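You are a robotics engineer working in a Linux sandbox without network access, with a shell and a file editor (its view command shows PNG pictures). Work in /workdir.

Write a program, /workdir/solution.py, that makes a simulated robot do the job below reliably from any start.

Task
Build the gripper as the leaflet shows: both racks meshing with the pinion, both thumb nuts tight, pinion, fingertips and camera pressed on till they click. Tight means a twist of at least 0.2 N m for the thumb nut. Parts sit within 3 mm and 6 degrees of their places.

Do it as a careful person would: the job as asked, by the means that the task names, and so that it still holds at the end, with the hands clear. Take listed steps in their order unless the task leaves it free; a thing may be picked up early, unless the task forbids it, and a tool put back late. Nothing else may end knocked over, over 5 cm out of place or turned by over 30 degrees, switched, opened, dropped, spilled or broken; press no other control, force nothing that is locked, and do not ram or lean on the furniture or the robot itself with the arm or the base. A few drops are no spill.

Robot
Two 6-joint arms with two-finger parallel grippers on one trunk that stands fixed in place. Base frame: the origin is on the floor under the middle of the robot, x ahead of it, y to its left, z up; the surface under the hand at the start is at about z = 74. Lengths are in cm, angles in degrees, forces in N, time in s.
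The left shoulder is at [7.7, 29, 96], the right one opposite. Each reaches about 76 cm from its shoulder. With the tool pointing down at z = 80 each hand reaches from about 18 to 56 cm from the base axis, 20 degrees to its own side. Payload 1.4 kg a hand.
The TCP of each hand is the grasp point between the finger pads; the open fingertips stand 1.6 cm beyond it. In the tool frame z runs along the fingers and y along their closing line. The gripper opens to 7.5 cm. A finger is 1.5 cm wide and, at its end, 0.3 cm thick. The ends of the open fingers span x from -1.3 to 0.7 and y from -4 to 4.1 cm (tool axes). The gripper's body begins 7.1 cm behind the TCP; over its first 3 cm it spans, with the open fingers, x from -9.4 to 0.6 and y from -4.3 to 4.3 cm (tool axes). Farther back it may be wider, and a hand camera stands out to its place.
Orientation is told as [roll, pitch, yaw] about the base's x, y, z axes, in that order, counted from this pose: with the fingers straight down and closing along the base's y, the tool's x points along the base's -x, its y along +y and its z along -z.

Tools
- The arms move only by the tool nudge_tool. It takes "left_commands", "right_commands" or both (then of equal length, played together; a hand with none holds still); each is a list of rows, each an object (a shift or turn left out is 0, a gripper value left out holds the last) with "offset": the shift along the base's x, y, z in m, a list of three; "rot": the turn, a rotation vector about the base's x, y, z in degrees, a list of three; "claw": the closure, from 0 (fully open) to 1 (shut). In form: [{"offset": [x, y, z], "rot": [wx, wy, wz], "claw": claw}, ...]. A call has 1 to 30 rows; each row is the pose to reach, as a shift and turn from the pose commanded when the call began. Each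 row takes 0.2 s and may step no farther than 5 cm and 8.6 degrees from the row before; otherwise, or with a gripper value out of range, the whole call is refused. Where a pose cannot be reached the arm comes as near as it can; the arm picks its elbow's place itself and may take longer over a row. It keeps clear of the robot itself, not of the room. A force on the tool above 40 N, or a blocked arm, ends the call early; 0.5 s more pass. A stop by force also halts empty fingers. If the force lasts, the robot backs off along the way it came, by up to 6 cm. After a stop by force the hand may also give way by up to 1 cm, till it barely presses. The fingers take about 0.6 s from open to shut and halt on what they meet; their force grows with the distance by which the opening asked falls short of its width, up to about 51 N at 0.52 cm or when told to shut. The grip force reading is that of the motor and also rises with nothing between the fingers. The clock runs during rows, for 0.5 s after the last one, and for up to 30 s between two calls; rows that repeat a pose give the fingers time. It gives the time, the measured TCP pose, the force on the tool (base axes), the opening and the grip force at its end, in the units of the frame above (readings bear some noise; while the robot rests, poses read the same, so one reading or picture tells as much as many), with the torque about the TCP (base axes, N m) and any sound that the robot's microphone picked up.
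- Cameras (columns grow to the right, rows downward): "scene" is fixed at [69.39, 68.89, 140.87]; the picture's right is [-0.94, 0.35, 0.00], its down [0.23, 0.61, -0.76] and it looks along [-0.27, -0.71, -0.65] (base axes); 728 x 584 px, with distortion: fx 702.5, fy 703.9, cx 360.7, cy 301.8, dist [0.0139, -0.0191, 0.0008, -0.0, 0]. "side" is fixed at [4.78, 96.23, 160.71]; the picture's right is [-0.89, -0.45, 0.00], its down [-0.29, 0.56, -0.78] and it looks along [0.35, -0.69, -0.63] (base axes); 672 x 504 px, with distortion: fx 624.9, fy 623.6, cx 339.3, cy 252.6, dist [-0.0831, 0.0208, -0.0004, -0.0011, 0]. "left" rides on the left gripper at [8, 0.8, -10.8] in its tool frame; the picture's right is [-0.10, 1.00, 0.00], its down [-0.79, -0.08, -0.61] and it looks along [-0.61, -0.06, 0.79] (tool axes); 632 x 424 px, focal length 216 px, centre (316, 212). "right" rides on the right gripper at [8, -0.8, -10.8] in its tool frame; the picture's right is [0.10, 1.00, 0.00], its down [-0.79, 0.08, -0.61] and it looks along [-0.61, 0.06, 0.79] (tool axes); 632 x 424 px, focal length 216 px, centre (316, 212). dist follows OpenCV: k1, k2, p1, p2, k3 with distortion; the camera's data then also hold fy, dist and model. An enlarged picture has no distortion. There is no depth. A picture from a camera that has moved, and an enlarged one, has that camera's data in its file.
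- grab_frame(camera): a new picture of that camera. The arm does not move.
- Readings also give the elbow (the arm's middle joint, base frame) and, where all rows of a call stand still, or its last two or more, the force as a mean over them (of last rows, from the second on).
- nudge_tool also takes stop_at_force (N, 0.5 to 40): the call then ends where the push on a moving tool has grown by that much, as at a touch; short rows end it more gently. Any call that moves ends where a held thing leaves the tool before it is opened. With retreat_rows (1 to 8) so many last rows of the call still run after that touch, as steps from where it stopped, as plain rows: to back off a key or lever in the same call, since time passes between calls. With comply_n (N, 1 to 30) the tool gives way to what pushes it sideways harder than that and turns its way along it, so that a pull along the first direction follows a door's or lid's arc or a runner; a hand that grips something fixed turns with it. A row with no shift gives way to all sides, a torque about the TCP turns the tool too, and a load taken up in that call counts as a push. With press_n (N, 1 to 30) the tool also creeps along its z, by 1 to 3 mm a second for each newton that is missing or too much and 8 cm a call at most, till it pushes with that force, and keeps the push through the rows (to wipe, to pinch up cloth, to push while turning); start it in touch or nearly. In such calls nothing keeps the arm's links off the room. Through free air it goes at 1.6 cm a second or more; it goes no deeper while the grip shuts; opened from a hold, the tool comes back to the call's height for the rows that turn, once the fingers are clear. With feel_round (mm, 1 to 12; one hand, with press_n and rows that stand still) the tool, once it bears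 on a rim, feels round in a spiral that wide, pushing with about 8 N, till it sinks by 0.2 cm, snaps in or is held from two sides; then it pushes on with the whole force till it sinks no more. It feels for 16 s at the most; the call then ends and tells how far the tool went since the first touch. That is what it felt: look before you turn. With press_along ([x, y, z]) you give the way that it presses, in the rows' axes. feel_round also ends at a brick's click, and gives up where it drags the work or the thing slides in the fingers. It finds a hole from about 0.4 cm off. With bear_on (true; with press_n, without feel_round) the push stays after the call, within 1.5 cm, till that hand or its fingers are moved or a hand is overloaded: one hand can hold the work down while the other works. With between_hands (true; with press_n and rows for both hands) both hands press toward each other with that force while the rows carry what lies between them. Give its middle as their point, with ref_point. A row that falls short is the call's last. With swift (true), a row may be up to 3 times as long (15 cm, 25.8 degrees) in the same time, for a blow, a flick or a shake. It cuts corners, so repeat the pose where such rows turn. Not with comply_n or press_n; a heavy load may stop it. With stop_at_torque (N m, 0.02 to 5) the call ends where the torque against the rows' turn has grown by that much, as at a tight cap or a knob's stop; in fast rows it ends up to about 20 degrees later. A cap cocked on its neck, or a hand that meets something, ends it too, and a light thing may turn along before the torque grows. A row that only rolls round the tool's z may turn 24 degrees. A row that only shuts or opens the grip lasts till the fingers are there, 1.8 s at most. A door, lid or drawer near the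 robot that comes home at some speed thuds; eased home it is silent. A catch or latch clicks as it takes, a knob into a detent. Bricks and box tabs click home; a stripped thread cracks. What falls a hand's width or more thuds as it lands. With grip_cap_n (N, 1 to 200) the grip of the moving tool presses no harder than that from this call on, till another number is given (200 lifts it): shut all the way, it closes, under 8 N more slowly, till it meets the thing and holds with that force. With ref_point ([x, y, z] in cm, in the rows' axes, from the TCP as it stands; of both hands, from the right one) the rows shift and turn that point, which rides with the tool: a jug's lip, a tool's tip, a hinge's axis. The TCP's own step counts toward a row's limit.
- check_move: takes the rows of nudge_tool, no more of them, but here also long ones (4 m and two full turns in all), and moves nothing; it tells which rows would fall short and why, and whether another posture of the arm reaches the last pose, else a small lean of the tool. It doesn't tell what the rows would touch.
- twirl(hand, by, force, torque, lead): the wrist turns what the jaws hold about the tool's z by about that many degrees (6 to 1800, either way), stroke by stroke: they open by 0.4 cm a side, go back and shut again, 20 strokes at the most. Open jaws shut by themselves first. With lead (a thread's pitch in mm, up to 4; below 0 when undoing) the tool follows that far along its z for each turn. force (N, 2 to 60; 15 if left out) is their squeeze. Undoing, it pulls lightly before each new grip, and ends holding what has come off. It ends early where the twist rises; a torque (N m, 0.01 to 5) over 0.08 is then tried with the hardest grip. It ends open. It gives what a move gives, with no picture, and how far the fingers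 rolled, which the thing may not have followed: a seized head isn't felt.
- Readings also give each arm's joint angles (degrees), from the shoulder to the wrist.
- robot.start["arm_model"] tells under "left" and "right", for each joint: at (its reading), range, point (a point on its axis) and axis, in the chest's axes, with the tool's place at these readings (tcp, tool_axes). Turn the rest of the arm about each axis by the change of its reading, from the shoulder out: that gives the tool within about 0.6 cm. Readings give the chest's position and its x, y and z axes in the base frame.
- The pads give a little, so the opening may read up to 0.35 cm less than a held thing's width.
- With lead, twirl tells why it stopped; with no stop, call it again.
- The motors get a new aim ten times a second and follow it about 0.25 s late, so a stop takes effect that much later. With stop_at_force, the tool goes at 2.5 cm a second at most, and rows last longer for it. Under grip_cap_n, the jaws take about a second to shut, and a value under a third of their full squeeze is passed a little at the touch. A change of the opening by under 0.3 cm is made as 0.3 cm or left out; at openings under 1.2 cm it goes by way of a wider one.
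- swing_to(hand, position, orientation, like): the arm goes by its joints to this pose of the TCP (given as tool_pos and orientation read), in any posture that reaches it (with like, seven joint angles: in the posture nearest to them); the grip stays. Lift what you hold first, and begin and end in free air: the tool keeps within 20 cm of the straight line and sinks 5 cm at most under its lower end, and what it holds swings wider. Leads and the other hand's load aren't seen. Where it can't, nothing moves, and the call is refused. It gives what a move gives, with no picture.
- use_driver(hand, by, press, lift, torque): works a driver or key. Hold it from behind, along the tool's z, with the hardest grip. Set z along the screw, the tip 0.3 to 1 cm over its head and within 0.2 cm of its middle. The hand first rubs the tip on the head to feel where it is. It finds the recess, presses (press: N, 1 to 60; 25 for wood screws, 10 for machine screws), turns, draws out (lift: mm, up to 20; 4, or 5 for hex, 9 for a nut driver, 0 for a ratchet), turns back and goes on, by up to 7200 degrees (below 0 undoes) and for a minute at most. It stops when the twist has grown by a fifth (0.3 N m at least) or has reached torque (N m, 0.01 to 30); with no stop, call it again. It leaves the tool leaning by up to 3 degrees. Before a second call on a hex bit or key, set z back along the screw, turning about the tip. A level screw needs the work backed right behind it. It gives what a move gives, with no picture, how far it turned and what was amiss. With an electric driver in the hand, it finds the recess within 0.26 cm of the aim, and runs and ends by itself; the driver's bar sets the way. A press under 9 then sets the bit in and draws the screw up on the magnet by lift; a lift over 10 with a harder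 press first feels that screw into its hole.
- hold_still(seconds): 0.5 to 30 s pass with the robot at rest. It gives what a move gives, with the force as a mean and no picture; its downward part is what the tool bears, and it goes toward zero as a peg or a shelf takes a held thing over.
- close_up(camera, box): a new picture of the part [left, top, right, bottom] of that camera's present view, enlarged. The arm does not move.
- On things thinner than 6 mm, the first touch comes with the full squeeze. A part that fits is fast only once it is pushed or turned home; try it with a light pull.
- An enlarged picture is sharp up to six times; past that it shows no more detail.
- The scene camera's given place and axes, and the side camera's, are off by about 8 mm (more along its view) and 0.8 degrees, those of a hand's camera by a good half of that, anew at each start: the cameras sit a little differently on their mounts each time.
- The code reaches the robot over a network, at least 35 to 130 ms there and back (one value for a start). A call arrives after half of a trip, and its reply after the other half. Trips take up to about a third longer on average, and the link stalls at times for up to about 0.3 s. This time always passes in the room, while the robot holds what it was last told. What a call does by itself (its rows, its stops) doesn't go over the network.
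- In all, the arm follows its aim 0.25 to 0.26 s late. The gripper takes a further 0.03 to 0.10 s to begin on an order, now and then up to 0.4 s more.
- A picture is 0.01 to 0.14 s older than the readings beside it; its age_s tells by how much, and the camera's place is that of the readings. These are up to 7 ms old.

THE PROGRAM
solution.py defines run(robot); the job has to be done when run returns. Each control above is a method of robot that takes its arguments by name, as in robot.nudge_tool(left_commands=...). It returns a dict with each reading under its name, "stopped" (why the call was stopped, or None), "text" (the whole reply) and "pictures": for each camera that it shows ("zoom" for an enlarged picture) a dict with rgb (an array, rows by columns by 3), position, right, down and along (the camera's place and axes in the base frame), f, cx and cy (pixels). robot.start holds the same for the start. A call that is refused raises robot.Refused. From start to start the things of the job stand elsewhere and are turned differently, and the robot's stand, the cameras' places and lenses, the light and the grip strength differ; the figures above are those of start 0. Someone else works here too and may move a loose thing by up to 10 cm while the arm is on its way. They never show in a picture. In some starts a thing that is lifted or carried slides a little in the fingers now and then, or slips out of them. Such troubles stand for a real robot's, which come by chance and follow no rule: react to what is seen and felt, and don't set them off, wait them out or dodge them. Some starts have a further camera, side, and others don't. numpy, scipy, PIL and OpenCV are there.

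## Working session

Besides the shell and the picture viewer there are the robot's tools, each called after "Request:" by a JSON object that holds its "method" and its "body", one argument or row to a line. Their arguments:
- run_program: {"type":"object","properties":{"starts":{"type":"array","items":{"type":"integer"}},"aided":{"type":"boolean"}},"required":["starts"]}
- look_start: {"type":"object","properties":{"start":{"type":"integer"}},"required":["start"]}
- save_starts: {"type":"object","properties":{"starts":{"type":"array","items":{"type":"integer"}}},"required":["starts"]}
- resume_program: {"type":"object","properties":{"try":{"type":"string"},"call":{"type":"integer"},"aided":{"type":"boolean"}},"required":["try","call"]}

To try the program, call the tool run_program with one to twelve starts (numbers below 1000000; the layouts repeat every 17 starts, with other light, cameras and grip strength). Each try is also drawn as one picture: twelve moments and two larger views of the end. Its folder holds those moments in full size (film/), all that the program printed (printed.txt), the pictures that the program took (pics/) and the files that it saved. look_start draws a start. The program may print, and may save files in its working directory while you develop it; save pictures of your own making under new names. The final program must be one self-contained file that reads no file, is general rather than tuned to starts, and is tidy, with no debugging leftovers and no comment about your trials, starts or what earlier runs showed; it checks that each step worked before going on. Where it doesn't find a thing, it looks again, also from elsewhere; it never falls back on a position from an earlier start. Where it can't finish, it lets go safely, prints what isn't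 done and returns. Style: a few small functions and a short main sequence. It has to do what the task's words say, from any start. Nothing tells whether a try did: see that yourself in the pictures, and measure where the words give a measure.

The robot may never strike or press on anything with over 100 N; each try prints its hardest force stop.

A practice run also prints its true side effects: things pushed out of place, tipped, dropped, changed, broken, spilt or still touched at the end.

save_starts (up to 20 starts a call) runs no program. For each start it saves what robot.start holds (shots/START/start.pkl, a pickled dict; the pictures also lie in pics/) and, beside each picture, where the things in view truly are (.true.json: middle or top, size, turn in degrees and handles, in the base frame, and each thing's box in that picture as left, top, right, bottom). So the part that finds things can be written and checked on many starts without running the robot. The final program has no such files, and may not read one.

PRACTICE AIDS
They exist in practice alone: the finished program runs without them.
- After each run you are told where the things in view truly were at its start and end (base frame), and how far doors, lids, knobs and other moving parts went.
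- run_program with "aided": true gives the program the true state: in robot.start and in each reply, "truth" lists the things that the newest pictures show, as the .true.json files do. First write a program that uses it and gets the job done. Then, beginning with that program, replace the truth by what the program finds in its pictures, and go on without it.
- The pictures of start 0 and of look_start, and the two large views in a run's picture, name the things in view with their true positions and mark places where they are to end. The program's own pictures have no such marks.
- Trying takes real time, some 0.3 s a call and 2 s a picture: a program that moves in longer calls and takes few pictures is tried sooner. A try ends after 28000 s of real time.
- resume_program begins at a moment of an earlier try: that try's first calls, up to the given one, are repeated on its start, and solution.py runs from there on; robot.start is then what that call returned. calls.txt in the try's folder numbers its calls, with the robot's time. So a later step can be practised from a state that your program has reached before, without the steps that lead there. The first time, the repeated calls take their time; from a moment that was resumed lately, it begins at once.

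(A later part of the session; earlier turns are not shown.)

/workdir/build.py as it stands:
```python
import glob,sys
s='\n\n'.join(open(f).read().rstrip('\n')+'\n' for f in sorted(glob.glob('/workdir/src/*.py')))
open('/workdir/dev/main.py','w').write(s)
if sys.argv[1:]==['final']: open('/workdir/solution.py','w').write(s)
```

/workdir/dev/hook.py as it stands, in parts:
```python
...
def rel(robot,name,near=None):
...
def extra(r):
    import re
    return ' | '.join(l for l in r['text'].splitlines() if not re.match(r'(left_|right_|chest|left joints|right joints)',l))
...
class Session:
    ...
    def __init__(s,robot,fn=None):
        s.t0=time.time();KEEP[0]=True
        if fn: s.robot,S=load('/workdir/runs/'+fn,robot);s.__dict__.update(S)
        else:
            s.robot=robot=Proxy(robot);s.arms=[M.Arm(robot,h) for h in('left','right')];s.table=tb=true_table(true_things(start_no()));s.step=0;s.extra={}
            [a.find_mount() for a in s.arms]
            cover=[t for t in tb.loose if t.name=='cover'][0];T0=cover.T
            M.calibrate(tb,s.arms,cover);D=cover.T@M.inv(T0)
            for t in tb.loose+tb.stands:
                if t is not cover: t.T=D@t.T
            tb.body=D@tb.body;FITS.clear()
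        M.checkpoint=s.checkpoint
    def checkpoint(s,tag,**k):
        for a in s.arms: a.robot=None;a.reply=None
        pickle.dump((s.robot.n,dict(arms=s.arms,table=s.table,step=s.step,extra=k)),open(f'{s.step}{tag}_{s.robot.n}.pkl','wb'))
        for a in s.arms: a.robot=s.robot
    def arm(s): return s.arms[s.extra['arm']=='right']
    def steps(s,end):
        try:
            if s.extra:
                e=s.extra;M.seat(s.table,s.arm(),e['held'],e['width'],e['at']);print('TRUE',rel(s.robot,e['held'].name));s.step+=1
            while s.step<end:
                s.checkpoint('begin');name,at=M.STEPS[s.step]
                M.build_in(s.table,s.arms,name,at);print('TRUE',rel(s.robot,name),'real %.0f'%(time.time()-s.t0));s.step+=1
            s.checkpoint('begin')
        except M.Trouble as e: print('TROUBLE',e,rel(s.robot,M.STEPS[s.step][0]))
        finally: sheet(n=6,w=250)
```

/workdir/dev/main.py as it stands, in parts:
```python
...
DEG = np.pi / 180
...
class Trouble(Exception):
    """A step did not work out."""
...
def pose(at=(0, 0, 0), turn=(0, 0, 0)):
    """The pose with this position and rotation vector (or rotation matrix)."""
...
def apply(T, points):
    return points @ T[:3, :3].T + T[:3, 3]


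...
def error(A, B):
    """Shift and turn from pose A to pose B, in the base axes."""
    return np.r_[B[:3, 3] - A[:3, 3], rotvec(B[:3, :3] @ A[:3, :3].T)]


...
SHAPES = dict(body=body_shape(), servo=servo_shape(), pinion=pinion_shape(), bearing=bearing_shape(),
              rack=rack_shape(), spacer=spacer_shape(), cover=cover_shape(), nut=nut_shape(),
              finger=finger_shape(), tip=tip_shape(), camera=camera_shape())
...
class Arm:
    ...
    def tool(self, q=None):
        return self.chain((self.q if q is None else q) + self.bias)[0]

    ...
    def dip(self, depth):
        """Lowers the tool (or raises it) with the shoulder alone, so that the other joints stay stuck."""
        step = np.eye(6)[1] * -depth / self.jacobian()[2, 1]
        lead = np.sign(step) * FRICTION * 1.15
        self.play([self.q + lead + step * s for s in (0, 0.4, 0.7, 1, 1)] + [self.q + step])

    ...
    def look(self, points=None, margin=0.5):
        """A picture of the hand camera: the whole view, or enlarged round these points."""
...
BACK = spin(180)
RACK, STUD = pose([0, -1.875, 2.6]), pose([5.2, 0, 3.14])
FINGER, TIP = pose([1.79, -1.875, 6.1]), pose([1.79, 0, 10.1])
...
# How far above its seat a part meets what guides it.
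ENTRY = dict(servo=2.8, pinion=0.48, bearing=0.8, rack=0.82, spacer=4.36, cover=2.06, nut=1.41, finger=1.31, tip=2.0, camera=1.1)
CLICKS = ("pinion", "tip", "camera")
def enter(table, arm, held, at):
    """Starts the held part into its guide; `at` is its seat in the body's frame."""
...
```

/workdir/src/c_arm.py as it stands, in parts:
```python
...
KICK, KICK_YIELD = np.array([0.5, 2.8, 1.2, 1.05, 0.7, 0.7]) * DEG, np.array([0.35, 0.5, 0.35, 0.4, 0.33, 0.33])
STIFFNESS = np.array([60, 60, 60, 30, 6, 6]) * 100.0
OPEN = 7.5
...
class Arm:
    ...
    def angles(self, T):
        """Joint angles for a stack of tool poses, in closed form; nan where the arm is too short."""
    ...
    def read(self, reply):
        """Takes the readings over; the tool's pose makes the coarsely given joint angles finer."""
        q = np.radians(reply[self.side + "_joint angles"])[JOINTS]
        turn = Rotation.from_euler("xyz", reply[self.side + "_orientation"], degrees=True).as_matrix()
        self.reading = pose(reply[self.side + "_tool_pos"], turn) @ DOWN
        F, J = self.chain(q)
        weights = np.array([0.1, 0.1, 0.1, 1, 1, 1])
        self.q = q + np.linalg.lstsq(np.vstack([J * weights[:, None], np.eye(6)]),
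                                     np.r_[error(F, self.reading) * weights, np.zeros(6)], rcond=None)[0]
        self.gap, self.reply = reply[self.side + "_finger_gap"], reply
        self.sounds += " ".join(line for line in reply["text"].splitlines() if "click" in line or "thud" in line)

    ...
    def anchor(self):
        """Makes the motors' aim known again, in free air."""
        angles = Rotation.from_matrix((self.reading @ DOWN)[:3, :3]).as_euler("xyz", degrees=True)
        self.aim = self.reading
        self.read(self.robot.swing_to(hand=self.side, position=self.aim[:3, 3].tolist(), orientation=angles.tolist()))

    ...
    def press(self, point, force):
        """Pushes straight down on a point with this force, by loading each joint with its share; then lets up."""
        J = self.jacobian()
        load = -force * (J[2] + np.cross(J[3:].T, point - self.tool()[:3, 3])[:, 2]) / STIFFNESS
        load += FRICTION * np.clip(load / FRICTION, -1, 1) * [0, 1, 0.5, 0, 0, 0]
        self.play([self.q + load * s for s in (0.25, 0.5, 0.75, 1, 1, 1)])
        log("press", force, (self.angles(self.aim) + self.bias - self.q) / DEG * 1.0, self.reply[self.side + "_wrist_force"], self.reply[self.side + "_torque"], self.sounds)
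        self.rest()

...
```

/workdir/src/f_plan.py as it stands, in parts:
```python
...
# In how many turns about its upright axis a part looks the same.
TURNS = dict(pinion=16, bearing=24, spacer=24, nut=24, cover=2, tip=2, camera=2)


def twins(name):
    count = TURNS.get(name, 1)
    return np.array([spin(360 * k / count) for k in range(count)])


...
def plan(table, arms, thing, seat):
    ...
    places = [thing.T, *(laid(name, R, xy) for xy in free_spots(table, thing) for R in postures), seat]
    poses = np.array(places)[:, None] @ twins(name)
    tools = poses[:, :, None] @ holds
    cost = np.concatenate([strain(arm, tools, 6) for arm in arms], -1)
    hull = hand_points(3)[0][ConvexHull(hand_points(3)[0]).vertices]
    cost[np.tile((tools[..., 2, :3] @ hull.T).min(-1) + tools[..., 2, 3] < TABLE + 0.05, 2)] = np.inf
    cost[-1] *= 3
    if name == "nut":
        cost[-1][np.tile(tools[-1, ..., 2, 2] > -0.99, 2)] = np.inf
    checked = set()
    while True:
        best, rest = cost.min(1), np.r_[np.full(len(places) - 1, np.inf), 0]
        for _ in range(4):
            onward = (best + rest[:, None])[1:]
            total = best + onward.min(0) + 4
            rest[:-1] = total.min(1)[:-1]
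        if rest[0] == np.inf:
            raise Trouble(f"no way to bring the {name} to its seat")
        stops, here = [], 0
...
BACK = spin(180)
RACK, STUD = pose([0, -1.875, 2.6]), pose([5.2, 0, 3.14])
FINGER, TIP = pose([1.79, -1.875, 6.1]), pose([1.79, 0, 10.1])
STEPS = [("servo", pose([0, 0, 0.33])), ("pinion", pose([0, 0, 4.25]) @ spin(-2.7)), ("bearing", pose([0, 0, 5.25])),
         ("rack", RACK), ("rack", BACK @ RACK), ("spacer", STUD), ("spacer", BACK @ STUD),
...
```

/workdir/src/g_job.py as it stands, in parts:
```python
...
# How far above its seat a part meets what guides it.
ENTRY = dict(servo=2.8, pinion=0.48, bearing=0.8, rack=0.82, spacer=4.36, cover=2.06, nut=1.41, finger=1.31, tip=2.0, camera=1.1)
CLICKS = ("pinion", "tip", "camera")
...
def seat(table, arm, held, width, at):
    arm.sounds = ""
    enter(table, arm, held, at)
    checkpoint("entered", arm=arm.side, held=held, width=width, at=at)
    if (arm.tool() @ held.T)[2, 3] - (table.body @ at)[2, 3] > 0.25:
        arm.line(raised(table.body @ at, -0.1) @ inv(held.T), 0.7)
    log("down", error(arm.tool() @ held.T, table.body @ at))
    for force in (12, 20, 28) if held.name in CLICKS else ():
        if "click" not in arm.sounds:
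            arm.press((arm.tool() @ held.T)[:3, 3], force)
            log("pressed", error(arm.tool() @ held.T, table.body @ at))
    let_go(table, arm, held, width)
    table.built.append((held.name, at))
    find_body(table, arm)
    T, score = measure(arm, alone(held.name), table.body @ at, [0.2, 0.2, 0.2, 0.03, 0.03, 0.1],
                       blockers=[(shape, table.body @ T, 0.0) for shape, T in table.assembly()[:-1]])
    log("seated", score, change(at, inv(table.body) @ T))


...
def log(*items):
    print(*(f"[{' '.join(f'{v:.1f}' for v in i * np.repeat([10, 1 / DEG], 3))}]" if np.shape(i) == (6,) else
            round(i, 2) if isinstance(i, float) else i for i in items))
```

Request:
{"method": "resume_program", "body": {
  "try": "020_start7",
  "call": 96,
  "aided": true
}}

```text
start 7: the program ran to its end; ended at 200 s after 16 calls; force stops 0; side effects: grip servo is still touched; grip pinion is still touched; picture: runs/021_start7/film.png
truly, at the start (base frame, cm): gripper body middle [39.0, 20.5, 77.8], turned 119.0 degrees; servo middle [28.2, 40.9, 76.2], turned 92.0 degrees; ball bearing middle [27.2, 31.7, 75.5], turned -65.0 degrees; cover plate middle [36.2, 6.9, 75.7], turned -2.0 degrees; gear rack middle [46.7, 39.1, 76.4], turned 62.0 degrees; black spacer middle [38.5, 45.3, 75.1], turned -174.0 degrees; gripper finger middle [54.9, 15.6, 77.0], turned -87.0 degrees; gear rack middle [56.4, 37.1, 76.4], turned -87.0 degrees; black spacer middle [49.8, 23.1, 75.1], turned -166.0 degrees; gripper finger middle [57.1, -8.0, 77.0], turned -55.0 degrees; brass pinion middle [40.1, 53.4, 74.9], turned 79.0 degrees; thumb nut middle [23.3, 23.2, 74.6], turned -121.0 degrees; rubber fingertip middle [39.9, -11.5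, 74.7], turned -160.0 degrees; thumb nut middle [21.5, 18.0, 74.6], turned 17.0 degrees; rubber fingertip middle [31.5, -7.1, 74.7], turned -28.0 degrees; wrist camera middle [46.1, 31.9, 74.8], turned 101.0 degrees
truly, at the end (base frame, cm): gripper body middle [39.0, 20.5, 77.8], turned 119.0 degrees; servo middle [37.7, 21.0, 77.8], turned 120.0 degrees; ball bearing middle [27.2, 31.7, 75.5], turned -65.0 degrees; cover plate middle [36.2, 6.9, 75.7], turned -2.0 degrees; gear rack middle [46.7, 39.1, 76.4], turned 62.0 degrees; black spacer middle [38.5, 45.3, 75.1], turned -174.0 degrees; gripper finger middle [54.9, 15.6, 77.0], turned -87.0 degrees; gear rack middle [56.4, 37.1, 76.4], turned -87.0 degrees; black spacer middle [49.8, 23.1, 75.1], turned -166.0 degrees; gripper finger middle [57.1, -8.0, 77.0], turned -55.0 degrees; brass pinion middle [38.2, 20.1, 80.4], turned -108.0 degrees; thumb nut middle [23.3, 23.2, 74.6], turned -121.0 degrees; rubber fingertip middle [39.9, -11.5, 74.7], turned -160.0 degrees; thumb nut middle [21.5, 18.0, 74.6], turned 17.0 degrees; rubber fingertip middle [31.5, -7.1, 74.7], turned -28.0 degrees; wrist camera middle [46.1, 31.9, 74.8], turned 101.0 degrees
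rest [0.8 -0.6 -2.1 mm|0.1 -1.3 0.1] [-1.0, -0.5, 0.2] t: 187.8 ['stopped', 'text', 't', 'chest position', 'chest axes', 'truth', 'pictures'] (0.13 -0.10 foot 4.7 top 6.6 yaw 132 tilt 2) body  (1.07 -0.06 foot 0.5 top 4.9 yaw 0 tilt 0) bo
tau [-0.27 -2.69 -1.14  0.5   0.44  0.12] dq [ 0.   -2.45 -1.33 -0.16  1.87  0.05] K [-11883.82     62.84     48.98   -177.85     13.54    141.25]
6 [2.6 0.5 1.6 mm|0.5 -1.9 0.1] [-1.3, 1.1, 9.5] t: 190.3 ['stopped', 'text', 't', 'chest position', 'chest axes', 'truth', 'pictures'] (0.09 0.03 foot 4.4 top 6.3 yaw 132 tilt 2) body [ (1.12 0.03 foot 0.5 top 4.9 yaw 0 tilt 0) bod
rest [1.7 0.2 0.3 mm|0.3 -1.6 0.1] [-3.2, 0.9, 1.8] t: 191.2 ['stopped', 'text', 't', 'chest position', 'chest axes', 'truth', 'pictures'] (0.04 -0.06 foot 4.5 top 6.4 yaw 132 tilt 2) body  (1.07 -0.06 foot 0.5 top 4.9 yaw 0 tilt 1) bo
tau [-0.13 -5.3  -2.76  0.46  0.8   0.05] dq [ 0.07 -4.28 -2.41 -0.11  4.42  0.11] K [-103.71   71.07   65.65 -236.52   10.32   27.65]
12 [2.7 1.3 3.5 mm|0.4 -1.9 0.2] [-1.3, 0.9, 17.5] t: 193.5 | heard: snap ['stopped', 'text', 't', 'chest position', 'chest axes', 'heard', 'truth', 'pictures'] (0.04 -0.06 foot 4.3 top 6.2 yaw 132 tilt 2) body  (1.07 -0.06 foot 0.5 top 4.9 yaw 0 tilt 0) bo
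rest [0.6 1.0 1.5 mm|0.2 -1.4 0.3] [-0.1, 0.0, 3.3] t: 194.7 ['stopped', 'text', 't', 'chest position', 'chest axes', 'truth', 'pictures'] (-0.01 -0.14 foot 4.4 top 6.2 yaw 132 tilt 2) body (1.07 -0.06 foot 0.5 top 5.0 yaw 0 tilt 2) bo
tau [ -0.2  -11.62  -6.7    0.34   1.94   0.14] dq [-0.07 -8.52 -5.35  0.41 11.24  0.2 ] K [157.19  78.14  71.75  47.48   9.88  40.23]
30 [8.1 -0.3 12.2 mm|0.1 -3.4 0.3] [-0.3, 0.7, 36.8] t: 197.0 ['stopped', 'text', 't', 'chest position', 'chest axes', 'truth', 'pictures'] (0.04 -0.06 foot 4.4 top 6.2 yaw 133 tilt 1) body  (1.07 -0.06 foot 0.5 top 4.9 yaw 1 tilt 0) bo
rest [1.4 0.4 4.0 mm|0.3 -1.9 0.1] [1.5, -0.2, 5.0] t: 198.3 ['stopped', 'text', 't', 'chest position', 'chest axes', 'truth', 'pictures'] (0.04 -0.06 foot 4.4 top 6.2 yaw 132 tilt 1) body  (1.07 -0.06 foot 0.5 top 4.9 yaw 1 tilt 1) bo
pull [1.6 0.5 -8.0 mm|0.2 -1.7 0.2] [0.9, -0.9, -2.3] t: 200.1 ['stopped', 'text', 't', 'chest position', 'chest axes', 'truth', 'pictures'] (0.04 -0.06 foot 5.5 top 7.3 yaw 133 tilt 0) body  (1.07 -0.06 foot 1.6 top 6.0 yaw 1 tilt 0) bo
```

```bash
cd /workdir
python3 - <<'E'
s=open('src/c_arm.py').read()
s=s.replace("STIFFNESS = np.array([60, 60, 60, 30, 6, 6]) * 100.0","STIFFNESS = np.array([80, 80, 80, 40, 10, 10]) * 100.0")
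s=s.replace('''self.sounds += " ".join(line for line in reply["text"].splitlines() if "click" in line or "thud" in line)''','''self.sounds += str(reply.get("heard", ""))''')
s=s.replace('''log("press", force, (self.angles(self.aim) + self.bias - self.q) / DEG * 1.0, self.reply[self.side + "_wrist_force"], self.reply[self.side + "_torque"], self.sounds)''','''log("press", force, self.reply[self.side + "_wrist_force"], self.sounds)''')
open('src/c_arm.py','w').write(s)
s=open('src/f_plan.py').read()
s=s.replace("pose([0, -1.875, 2.6])","pose([0, -1.875, 2.7])").replace("pose([0, 0, 0.33])","pose([0, 0, 0.5])").replace("4.25","4.4").replace("5.25","5.4")
open('src/f_plan.py','w').write(s)
s=open('src/g_job.py').read()
s=s.replace('"click" not in','"snap" not in').replace("servo=2.8,","servo=2.65,").replace("(12, 20, 28)","(18, 28)")
s=s.replace("else i for i in items))","else i for i in items), file=open('log.txt', 'a'))")
open('src/g_job.py','w').write(s)
s=open('dev/hook.py').read()
s=s.replace("s.__dict__.update(S)\n","s.__dict__.update(S);s.table.built[1:]=[(n,a if M.TURNS.get(n,1)==1 else M.pose(a[:3,3],old[1][:3,:3])) for (n,a),old in zip(M.STEPS,s.table.built[1:])]\n")
s=s.replace("print('TRUE'","M.log('TRUE'")
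open('dev/hook.py','w').write(s)
E
cat > solution.py <<'E'
import sys; sys.path.insert(0,'/workdir/dev')
from hook import *
def run(robot):
    s=Session(robot,'020_start7/5begin_189.pkl');s.steps(8)
E
python3 build.py
```

```text
(no output)
```

Request:
{"method": "resume_program", "body": {
  "try": "020_start7",
  "call": 189,
  "aided": true
}}

```text
start 7: the program ran to its end; ended at 424 s after 84 calls; force stops 0; side effects: none; picture: runs/022_start7/film.png
truly, at the start (base frame, cm): gripper body middle [39.0, 20.5, 77.8], turned 119.0 degrees; servo middle [28.2, 40.9, 76.2], turned 92.0 degrees; ball bearing middle [27.2, 31.7, 75.5], turned -65.0 degrees; cover plate middle [36.2, 6.9, 75.7], turned -2.0 degrees; gear rack middle [46.7, 39.1, 76.4], turned 62.0 degrees; black spacer middle [38.5, 45.3, 75.1], turned -174.0 degrees; gripper finger middle [54.9, 15.6, 77.0], turned -87.0 degrees; gear rack middle [56.4, 37.1, 76.4], turned -87.0 degrees; black spacer middle [49.8, 23.1, 75.1], turned -166.0 degrees; gripper finger middle [57.1, -8.0, 77.0], turned -55.0 degrees; brass pinion middle [40.1, 53.4, 74.9], turned 79.0 degrees; thumb nut middle [23.3, 23.2, 74.6], turned -121.0 degrees; rubber fingertip middle [39.9, -11.5, 74.7], turned -160.0 degrees; thumb nut middle [21.5, 18.0, 74.6], turned 17.0 degrees; rubber fingertip middle [31.5, -7.1, 74.7], turned -28.0 degrees; wrist camera middle [46.1, 31.9, 74.8], turned 101.0 degrees
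truly, at the end (base frame, cm): gripper body middle [39.0, 20.6, 77.8], turned 120.0 degrees; servo middle [37.7, 21.0, 76.7], turned 120.0 degrees; ball bearing middle [38.2, 20.2, 79.7], turned -113.0 degrees; cover plate middle [38.1, 20.1, 79.8], turned -60.0 degrees; gear rack middle [39.7, 20.9, 79.1], turned -60.0 degrees; black spacer middle [40.7, 15.6, 78.3], turned -150.0 degrees; gripper finger middle [54.9, 15.6, 77.0], turned -87.0 degrees; gear rack middle [36.8, 19.0, 79.1], turned 119.0 degrees; black spacer middle [35.6, 24.6, 78.3], turned 175.0 degrees; gripper finger middle [57.1, -8.0, 77.0], turned -55.0 degrees; brass pinion middle [38.2, 20.1, 79.3], turned -108.0 degrees; thumb nut middle [23.3, 23.2, 74.6], turned -121.0 degrees; rubber fingertip middle [39.9, -11.5, 74.7], turned -160.0 degrees; thumb nut middle [21.5, 18.0, 74.6], turned 17.0 degrees; rubber fingertip middle [31.5, -7.1, 74.7], turned -28.0 degrees; wrist camera middle [46.1, 31.9, 74.8], turned 101.0 degrees
```

```bash
cd /workdir; cut -c1-150 runs/022_start7/log.txt;ls runs/022_start7/*.pkl | xargs -n1 basename | tr '\n' ' '
```

```text
== spacer left True 1 lean 0.0 0.76
pick spacer 0.71 [0.3 5.0 -1.4 0.1 0.1 -0.0]
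pick spacer 0.71 [-0.4 -0.1 -0.5 -0.1 0.1 0.0]
arrive [1.1 1.2 -0.7 -0.0 -0.1 0.1]
settled [1.1 1.2 -0.7 -0.0 -0.1 0.1]
gap 1.2 1.4
held 0.21 [-0.4 0.4 -0.5 0.2 0.3 0.0]
body 0.56 [-0.2 -0.4 -0.7 -0.2 -0.3 -0.3]
body 0.49 [0.1 0.1 0.2 0.0 -0.0 0.1]
enter 3 [-0.4 0.5 0.1 0.3 -1.0 -0.3] gap 0.18 sunk 0.14 [0.3 1.4 1.4 0.1 -1.3 -0.1] 
body 0.49 [-0.3 -0.3 -0.5 -0.2 0.2 0.0]
enter 4 [0.1 0.1 0.0 -0.1 -1.1 -0.2] gap 0.64 sunk 0.1 [0.5 -0.4 1.0 -0.3 -1.4 -0.3] 
body 0.51 [0.5 1.4 0.4 0.4 -0.2 0.1]
enter 4 [-0.3 0.4 0.1 -0.3 -1.1 0.0] gap 0.49 sunk 0.66 [0.5 -0.4 6.6 -0.6 -1.9 -0.1] 
down [0.0 0.3 0.7 -0.2 -0.4 0.1]
body 0.5 [-0.5 0.1 0.1 -0.0 0.1 0.0]
seated 0.76 [0.7 -0.4 -0.5 0.0 -0.4 0.3]
TRUE (5.23 0.04 foot 3.2 top 5.5 yaw 56 tilt 0) body [39.0, 20.5, 77.8] 119.0 real 59
== spacer left True 1 lean 0.0 0.65
pick spacer 0.71 [-4.3 6.1 -0.8 0.2 0.3 -0.0]
pick spacer 0.7 [0.2 -1.0 -0.3 0.0 0.1 -0.0]
arrive [1.1 0.8 0.2 0.3 -0.5 0.0]
settled [1.1 0.8 0.2 0.3 -0.5 0.0]
gap 1.29 1.4
held 0.75 [1.3 -0.2 -0.3 -0.5 -0.2 -0.1]
body 0.63 [-0.3 -0.0 1.5 0.9 0.2 0.1]
body 0.58 [-0.4 -1.3 0.2 -0.1 0.1 -0.3]
enter 3 [-0.1 0.1 0.0 0.7 -1.1 -0.8] gap 0.36 sunk 0.68 [0.5 -1.0 6.8 0.2 -1.6 -0.8] 
down [0.4 -0.0 0.0 0.2 -0.0 -0.1]
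body 0.61 [0.1 0.2 -0.3 -0.4 -0.0 0.2]
seated 0.77 [-0.1 0.0 0.0 -0.3 -1.4 -2.0]
TRUE (-5.11 -0.06 foot 3.2 top 5.5 yaw 91 tilt 0) (5.23 0.04 foot 3.2 top 5.5 yaw 56 tilt 0) body [39.0, 20.5, 77.8] 119.0 real 94
== cover left True 1 lean 0.0 1.16
pick cover 0.82 [-1.8 -1.1 -0.0 -0.1 0.3 -0.3]
pick cover 0.73 [0.4 0.4 -0.1 -0.0 0.1 0.0]
arrive [0.3 -2.2 1.8 -0.3 -0.4 -0.3]
settled [0.9 -1.4 1.9 -0.3 -0.4 -0.1]
gap 5.74 5.8
held 0.79 [0.4 -0.0 -0.3 -0.1 -0.0 0.1]
body 0.81 [1.0 0.5 -1.8 -2.0 -1.0 1.0]
body 0.69 [-0.6 -0.1 1.4 1.0 0.8 0.1]
enter 1 [-0.1 -0.2 -0.0 1.0 0.6 -0.0] gap 0.37 sunk 0.02 [1.3 -0.6 0.2 0.9 0.5 -0.0] 
body 0.6 [-0.1 -0.5 0.9 -0.1 0.3 0.0]
enter 1 [-0.1 0.3 0.1 1.4 1.2 0.0] gap 0.11 sunk 0.61 [1.4 -0.8 6.1 0.9 0.4 0.2] 
down [1.1 0.3 0.6 0.4 -0.3 0.3]
body 0.65 [-0.6 0.5 -0.8 0.1 -0.7 -0.2]
seated 0.78 [-0.2 0.0 0.5 -0.2 0.7 -0.1]
TRUE (0.02 0.08 foot 5.5 top 6.2 yaw -180 tilt 0) body [39.0, 20.6, 77.8] 120.0 real 152
5begin_189.pkl 5entered_219.pkl 5hover_199.pkl 6begin_224.pkl 6entered_240.pkl 6hover_234.pkl 7begin_245.pkl 7entered_268.pkl 7hover_260.pkl 8begin_273.pkl 
```

```bash
cd /workdir && python3 - <<'E'
s=open('src/f_plan.py').read()
s=s.replace("pose([5.2, 0, 3.14])","pose([5.2, 0, 3.2])").replace("5.44","5.5").replace("6.1]","6.15]").replace("10.1]","10.15]")
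open('src/f_plan.py','w').write(s)
s=open('src/g_job.py').read()
s=s.replace("spacer=4.36, cover=2.06, nut=1.41, finger=1.31","spacer=4.3, cover=2.0, nut=1.35, finger=1.35")
open('src/g_job.py','w').write(s)
E
cat > solution.py <<'E'
import sys; sys.path.insert(0,'/workdir/dev')
from hook import *
from main import *
def seat(tb,arm,held,width,at):
    robot=arm.robot
    def tell(tag):
        r=robot.last;arm.look(apply(tb.body@at,SHAPES['nut'].vertices),1.5);log(tag,error(arm.tool()@held.T,tb.body@at),arm.gap,np.degrees(arm.q).round(),extra(r),rel(robot,'nut'))
    try: enter(tb,arm,held,at)
    except Trouble as e: log(e);arm.dip(.7)
    tell('entered');M.checkpoint('entered',arm=arm.side,held=held,width=width,at=at)
    for by in(180,720,1800):
        t=time.time();arm.read(robot.twirl(hand=arm.side,by=by,lead=1.0,torque=.3));tell('twirl %d %.0f s'%(by,time.time()-t))
    raise Trouble('end')
M.seat=seat
def run(robot):
    s=Session(robot,'022_start7/8begin_273.pkl');s.steps(9)
E
python3 build.py
```

```text
(no output)
```

Request:
{"method": "resume_program", "body": {
  "try": "022_start7",
  "call": 273,
  "aided": true
}}

```text
start 7: the program ran to its end; ended at 573 s after 37 calls; force stops 0; side effects: grip nut0 is still touched; picture: runs/023_start7/film.png
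truly, at the start (base frame, cm): gripper body middle [39.0, 20.5, 77.8], turned 119.0 degrees; servo middle [28.2, 40.9, 76.2], turned 92.0 degrees; ball bearing middle [27.2, 31.7, 75.5], turned -65.0 degrees; cover plate middle [36.2, 6.9, 75.7], turned -2.0 degrees; gear rack middle [46.7, 39.1, 76.4], turned 62.0 degrees; black spacer middle [38.5, 45.3, 75.1], turned -174.0 degrees; gripper finger middle [54.9, 15.6, 77.0], turned -87.0 degrees; gear rack middle [56.4, 37.1, 76.4], turned -87.0 degrees; black spacer middle [49.8, 23.1, 75.1], turned -166.0 degrees; gripper finger middle [57.1, -8.0, 77.0], turned -55.0 degrees; brass pinion middle [40.1, 53.4, 74.9], turned 79.0 degrees; thumb nut middle [23.3, 23.2, 74.6], turned -121.0 degrees; rubber fingertip middle [39.9, -11.5, 74.7], turned -160.0 degrees; thumb nut middle [21.5, 18.0, 74.6], turned 17.0 degrees; rubber fingertip middle [31.5, -7.1, 74.7], turned -28.0 degrees; wrist camera middle [46.1, 31.9, 74.8], turned 101.0 degrees
truly, at the end (base frame, cm): gripper body middle [38.9, 20.7, 77.8], turned 120.0 degrees; servo middle [37.6, 21.0, 76.7], turned 120.0 degrees; ball bearing middle [38.1, 20.1, 79.7], turned -114.0 degrees; cover plate middle [38.0, 20.2, 79.8], turned -60.0 degrees; gear rack middle [39.7, 20.8, 79.1], turned -60.0 degrees; black spacer middle [40.7, 15.7, 78.3], turned -150.0 degrees; gripper finger middle [54.9, 15.6, 77.0], turned -87.0 degrees; gear rack middle [36.8, 19.0, 79.1], turned 120.0 degrees; black spacer middle [35.5, 24.7, 78.3], turned 176.0 degrees; gripper finger middle [57.1, -8.0, 77.0], turned -55.0 degrees; brass pinion middle [38.1, 20.1, 79.3], turned -108.0 degrees; thumb nut middle [35.5, 24.7, 81.5], turned 176.0 degrees; rubber fingertip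 middle [39.9, -11.5, 74.7], turned -160.0 degrees; thumb nut middle [21.5, 18.0, 74.6], turned 17.0 degrees; rubber fingertip middle [31.5, -7.1, 74.7], turned -28.0 degrees; wrist camera middle [46.1, 31.9, 74.8], turned 101.0 degrees
TROUBLE end (5.16 -0.01 foot 6.7 top 8.3 yaw 56 tilt 4) body [38.9, 20.7, 77.8] 120.0
```

```bash
cd /workdir; cut -c1-420 runs/023_start7/log.txt;ls runs/023_start7/*.pkl | xargs -n1 basename | tr '\n' ' '
```

```text
== nut left False 2 lean 10.0 10.0
pick nut 0.62 [-3.4 0.1 0.9 0.1 0.0 -0.0]
pick nut 0.54 [-0.2 -0.1 -0.5 0.2 0.0 0.0]
arrive [4.0 -2.7 0.8 -0.3 -0.7 -0.1]
settled [-1.0 -0.0 0.0 0.2 -0.1 -0.2]
gap 2.38 2.5
held 0.59 [0.4 -0.3 -0.4 -1.1 0.7 0.0]
put [3.1 -2.9 0.1 -0.6 -0.6 -0.1]
== nut left True 1 lean 0.83 0.21
pick nut 0.58 [1.8 2.3 0.3 -0.0 -0.3 0.0]
pick nut 0.5 [0.5 0.2 0.3 0.0 -0.6 0.0]
arrive [2.3 0.2 -0.4 -0.1 -0.2 0.1]
settled [0.8 0.9 -0.8 0.1 0.1 0.0]
gap 2.38 2.5
held 0.54 [0.2 0.1 0.7 0.7 1.2 -0.0]
body 0.55 [1.7 0.9 -1.3 0.3 -0.2 -0.0]
body 0.55 [-0.4 -0.1 0.2 -0.0 0.1 0.1]
enter 1 [0.3 0.1 0.1 -0.2 -0.9 0.1] gap 0.29 sunk 0.55 [0.3 -0.3 5.5 -0.6 -1.3 0.2] 
entered [0.3 -0.3 -8.0 -0.6 -1.3 0.2] 2.38 [180.0 150.0 1240.0 2463.7 5099.3 -5615.0] t: 470.1 (5.16 -0.01 foot 6.8 top 8.2 yaw 60 tilt 1) body [39.0, 20.6, 77.8] 120.0
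twirl 180 39 s [3.0 3.5 1.2 -0.4 -2.7 18.1] 2.38 [180.0 150.0 1270.0 2349.1 5099.3 -6646.3] t: 501.9 | fingers rolled: 3.0 | strokes: 3 | stopped: the arm has no room for the strokes (5.16 -0.01 foot 6.8 top 8.1 yaw 57 tilt 1) body [39.0, 20.6, 77.8] 120.0
twirl 720 62 s [1.1 0.1 1.0 -1.8 -3.0 18.3] 2.38 [180.0 150.0 1260.0 2406.4 5156.6 -6646.3] t: 538.0 | fingers rolled: 3.0 | strokes: 3 | stopped: the arm has no room for the strokes (5.16 -0.01 foot 6.8 top 8.2 yaw 57 tilt 2) body [39.0, 20.6, 77.8] 120.0
twirl 1800 62 s [-0.9 -3.1 0.4 -4.2 -3.2 19.1] 2.41 [180.0 160.0 1260.0 2463.7 5328.5 -6646.3] t: 572.9 | fingers rolled: 3.0 | strokes: 3 | stopped: the arm has no room for the strokes (5.16 -0.01 foot 6.7 top 8.3 yaw 56 tilt 4) body [38.9, 20.7, 77.8] 120.0
8begin_273.pkl 8entered_304.pkl 8hover_299.pkl 
```

```bash
cd /workdir && python3 - <<'E'
s=open('src/f_plan.py').read()
s=s.replace('''        cost[-1][np.tile(tools[-1, ..., 2, 2] > -0.99, 2)] = np.inf
''','''        cost[-1][np.tile(tools[-1, ..., 2, 2] > -0.99, 2)] = np.inf
        cost[-1] = np.max([np.roll(cost[-1], k, 0) for k in range(STROKE // 15 + 1)], 0)
''')
s=s.replace("def twins(","STROKE = 180  # degrees by which a thumb nut is turned between two grips\n\n\ndef twins(",1).replace("camera=2)\n\n\nSTROKE","camera=2)\nSTROKE")
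open('src/f_plan.py','w').write(s)
s=open('solution.py').read()
s=s.replace("np.degrees(arm.q).round()","np.degrees(arm.q).round().tolist(),r[arm.side+'_torque']").replace("in(180,720,1800)","in(360,1080,1800)")
open('solution.py','w').write(s)
E
python3 build.py
```

```text
(no output)
```

Request:
{"method": "resume_program", "body": {
  "try": "022_start7",
  "call": 273,
  "aided": true
}}

```text
start 7: the program ran to its end; ended at 608 s after 42 calls; force stops 0; side effects: grip nut0 is still touched; picture: runs/024_start7/film.png
truly, at the start (base frame, cm): gripper body middle [39.0, 20.5, 77.8], turned 119.0 degrees; servo middle [28.2, 40.9, 76.2], turned 92.0 degrees; ball bearing middle [27.2, 31.7, 75.5], turned -65.0 degrees; cover plate middle [36.2, 6.9, 75.7], turned -2.0 degrees; gear rack middle [46.7, 39.1, 76.4], turned 62.0 degrees; black spacer middle [38.5, 45.3, 75.1], turned -174.0 degrees; gripper finger middle [54.9, 15.6, 77.0], turned -87.0 degrees; gear rack middle [56.4, 37.1, 76.4], turned -87.0 degrees; black spacer middle [49.8, 23.1, 75.1], turned -166.0 degrees; gripper finger middle [57.1, -8.0, 77.0], turned -55.0 degrees; brass pinion middle [40.1, 53.4, 74.9], turned 79.0 degrees; thumb nut middle [23.3, 23.2, 74.6], turned -121.0 degrees; rubber fingertip middle [39.9, -11.5, 74.7], turned -160.0 degrees; thumb nut middle [21.5, 18.0, 74.6], turned 17.0 degrees; rubber fingertip middle [31.5, -7.1, 74.7], turned -28.0 degrees; wrist camera middle [46.1, 31.9, 74.8], turned 101.0 degrees
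truly, at the end (base frame, cm): gripper body middle [39.4, 20.5, 77.8], turned 116.0 degrees; servo middle [38.1, 21.0, 76.7], turned 115.0 degrees; ball bearing middle [38.6, 20.1, 79.7], turned -118.0 degrees; cover plate middle [38.6, 20.1, 79.8], turned -64.0 degrees; gear rack middle [40.2, 20.6, 79.1], turned -64.0 degrees; gripper finger middle [54.9, 15.6, 77.0], turned -87.0 degrees; gear rack middle [37.2, 19.0, 79.1], turned 116.0 degrees; black spacer middle [36.3, 24.8, 78.3], turned 172.0 degrees; gripper finger middle [57.1, -8.0, 77.0], turned -55.0 degrees; brass pinion middle [38.6, 20.1, 79.3], turned -112.0 degrees; thumb nut middle [36.3, 24.8, 81.4], turned 178.0 degrees; rubber fingertip middle [39.9, -11.5, 74.7], turned -160.0 degrees; thumb nut middle [21.5, 18.0, 74.6], turned 17.0 degrees; rubber fingertip middle [31.5, -7.1, 74.7], turned -28.0 degrees; wrist camera middle [46.1, 31.9, 74.8], turned 101.0 degrees; bearing stand middle [27.4, 31.8, 74.8], turned 115.0 degrees
TROUBLE end (5.22 -0.05 foot 6.7 top 8.0 yaw 62 tilt 0) body [39.4, 20.5, 77.8] 116.0
```

```bash
cd /workdir; tail -7 runs/024_start7/log.txt | cut -c1-420;ls runs/024_start7/*.pkl | xargs -n1 basename | tr '\n' ' '
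```

```text
body 0.6 [0.4 0.1 -1.1 -0.1 -0.1 0.1]
body 0.59 [-0.0 -0.2 -0.1 -0.1 -0.0 -0.0]
enter 2 [0.3 -0.0 -0.0 -0.7 -0.9 0.1] gap 0.35 sunk 0.64 [1.3 1.5 6.4 -0.4 -1.6 0.2] 
entered [1.3 1.5 -7.1 -0.4 -1.6 0.2] 2.38 [30.0 200.0 1180.0 2406.4 5156.6 3838.8] [-0.21, -0.18, 0.05] t: 481.5 (5.16 -0.01 foot 6.8 top 8.1 yaw -119 tilt 0) body [39.0, 20.6, 77.8] 120.0
twirl 360 79 s [-4.2 -4.4 -9.0 1.1 4.9 -165.9] 7.45 [180.0 130.0 1270.0 2291.8 5271.2 -6417.1] [0.04, -0.05, 0.05] t: 549.4 | fingers rolled: 182.0 | strokes: 4 (5.13 -0.00 foot 6.7 top 8.0 yaw 64 tilt 0) body [39.4, 20.5, 77.8] 116.0
twirl 1080 33 s [-4.5 2.5 -0.4 0.3 3.5 -161.1] 2.38 [180.0 140.0 1280.0 2234.5 5213.9 -6646.3] [-0.16, -0.02, 0.2] t: 576.4 | fingers rolled: 3.0 | strokes: 3 | stopped: the arm has no room for the strokes (5.22 -0.05 foot 6.7 top 8.0 yaw 64 tilt 0) body [39.4, 20.5, 77.8] 116.0
twirl 1800 54 s [-7.6 -0.7 -0.3 1.2 4.2 -161.6] 2.41 [180.0 140.0 1280.0 2177.2 5271.2 -6646.3] [-0.06, 0.04, 0.22] t: 608.2 | fingers rolled: 3.0 | strokes: 3 | stopped: the arm has no room for the strokes (5.22 -0.05 foot 6.7 top 8.0 yaw 62 tilt 0) body [39.4, 20.5, 77.8] 116.0
8begin_273.pkl 8entered_309.pkl 8hover_303.pkl 
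```

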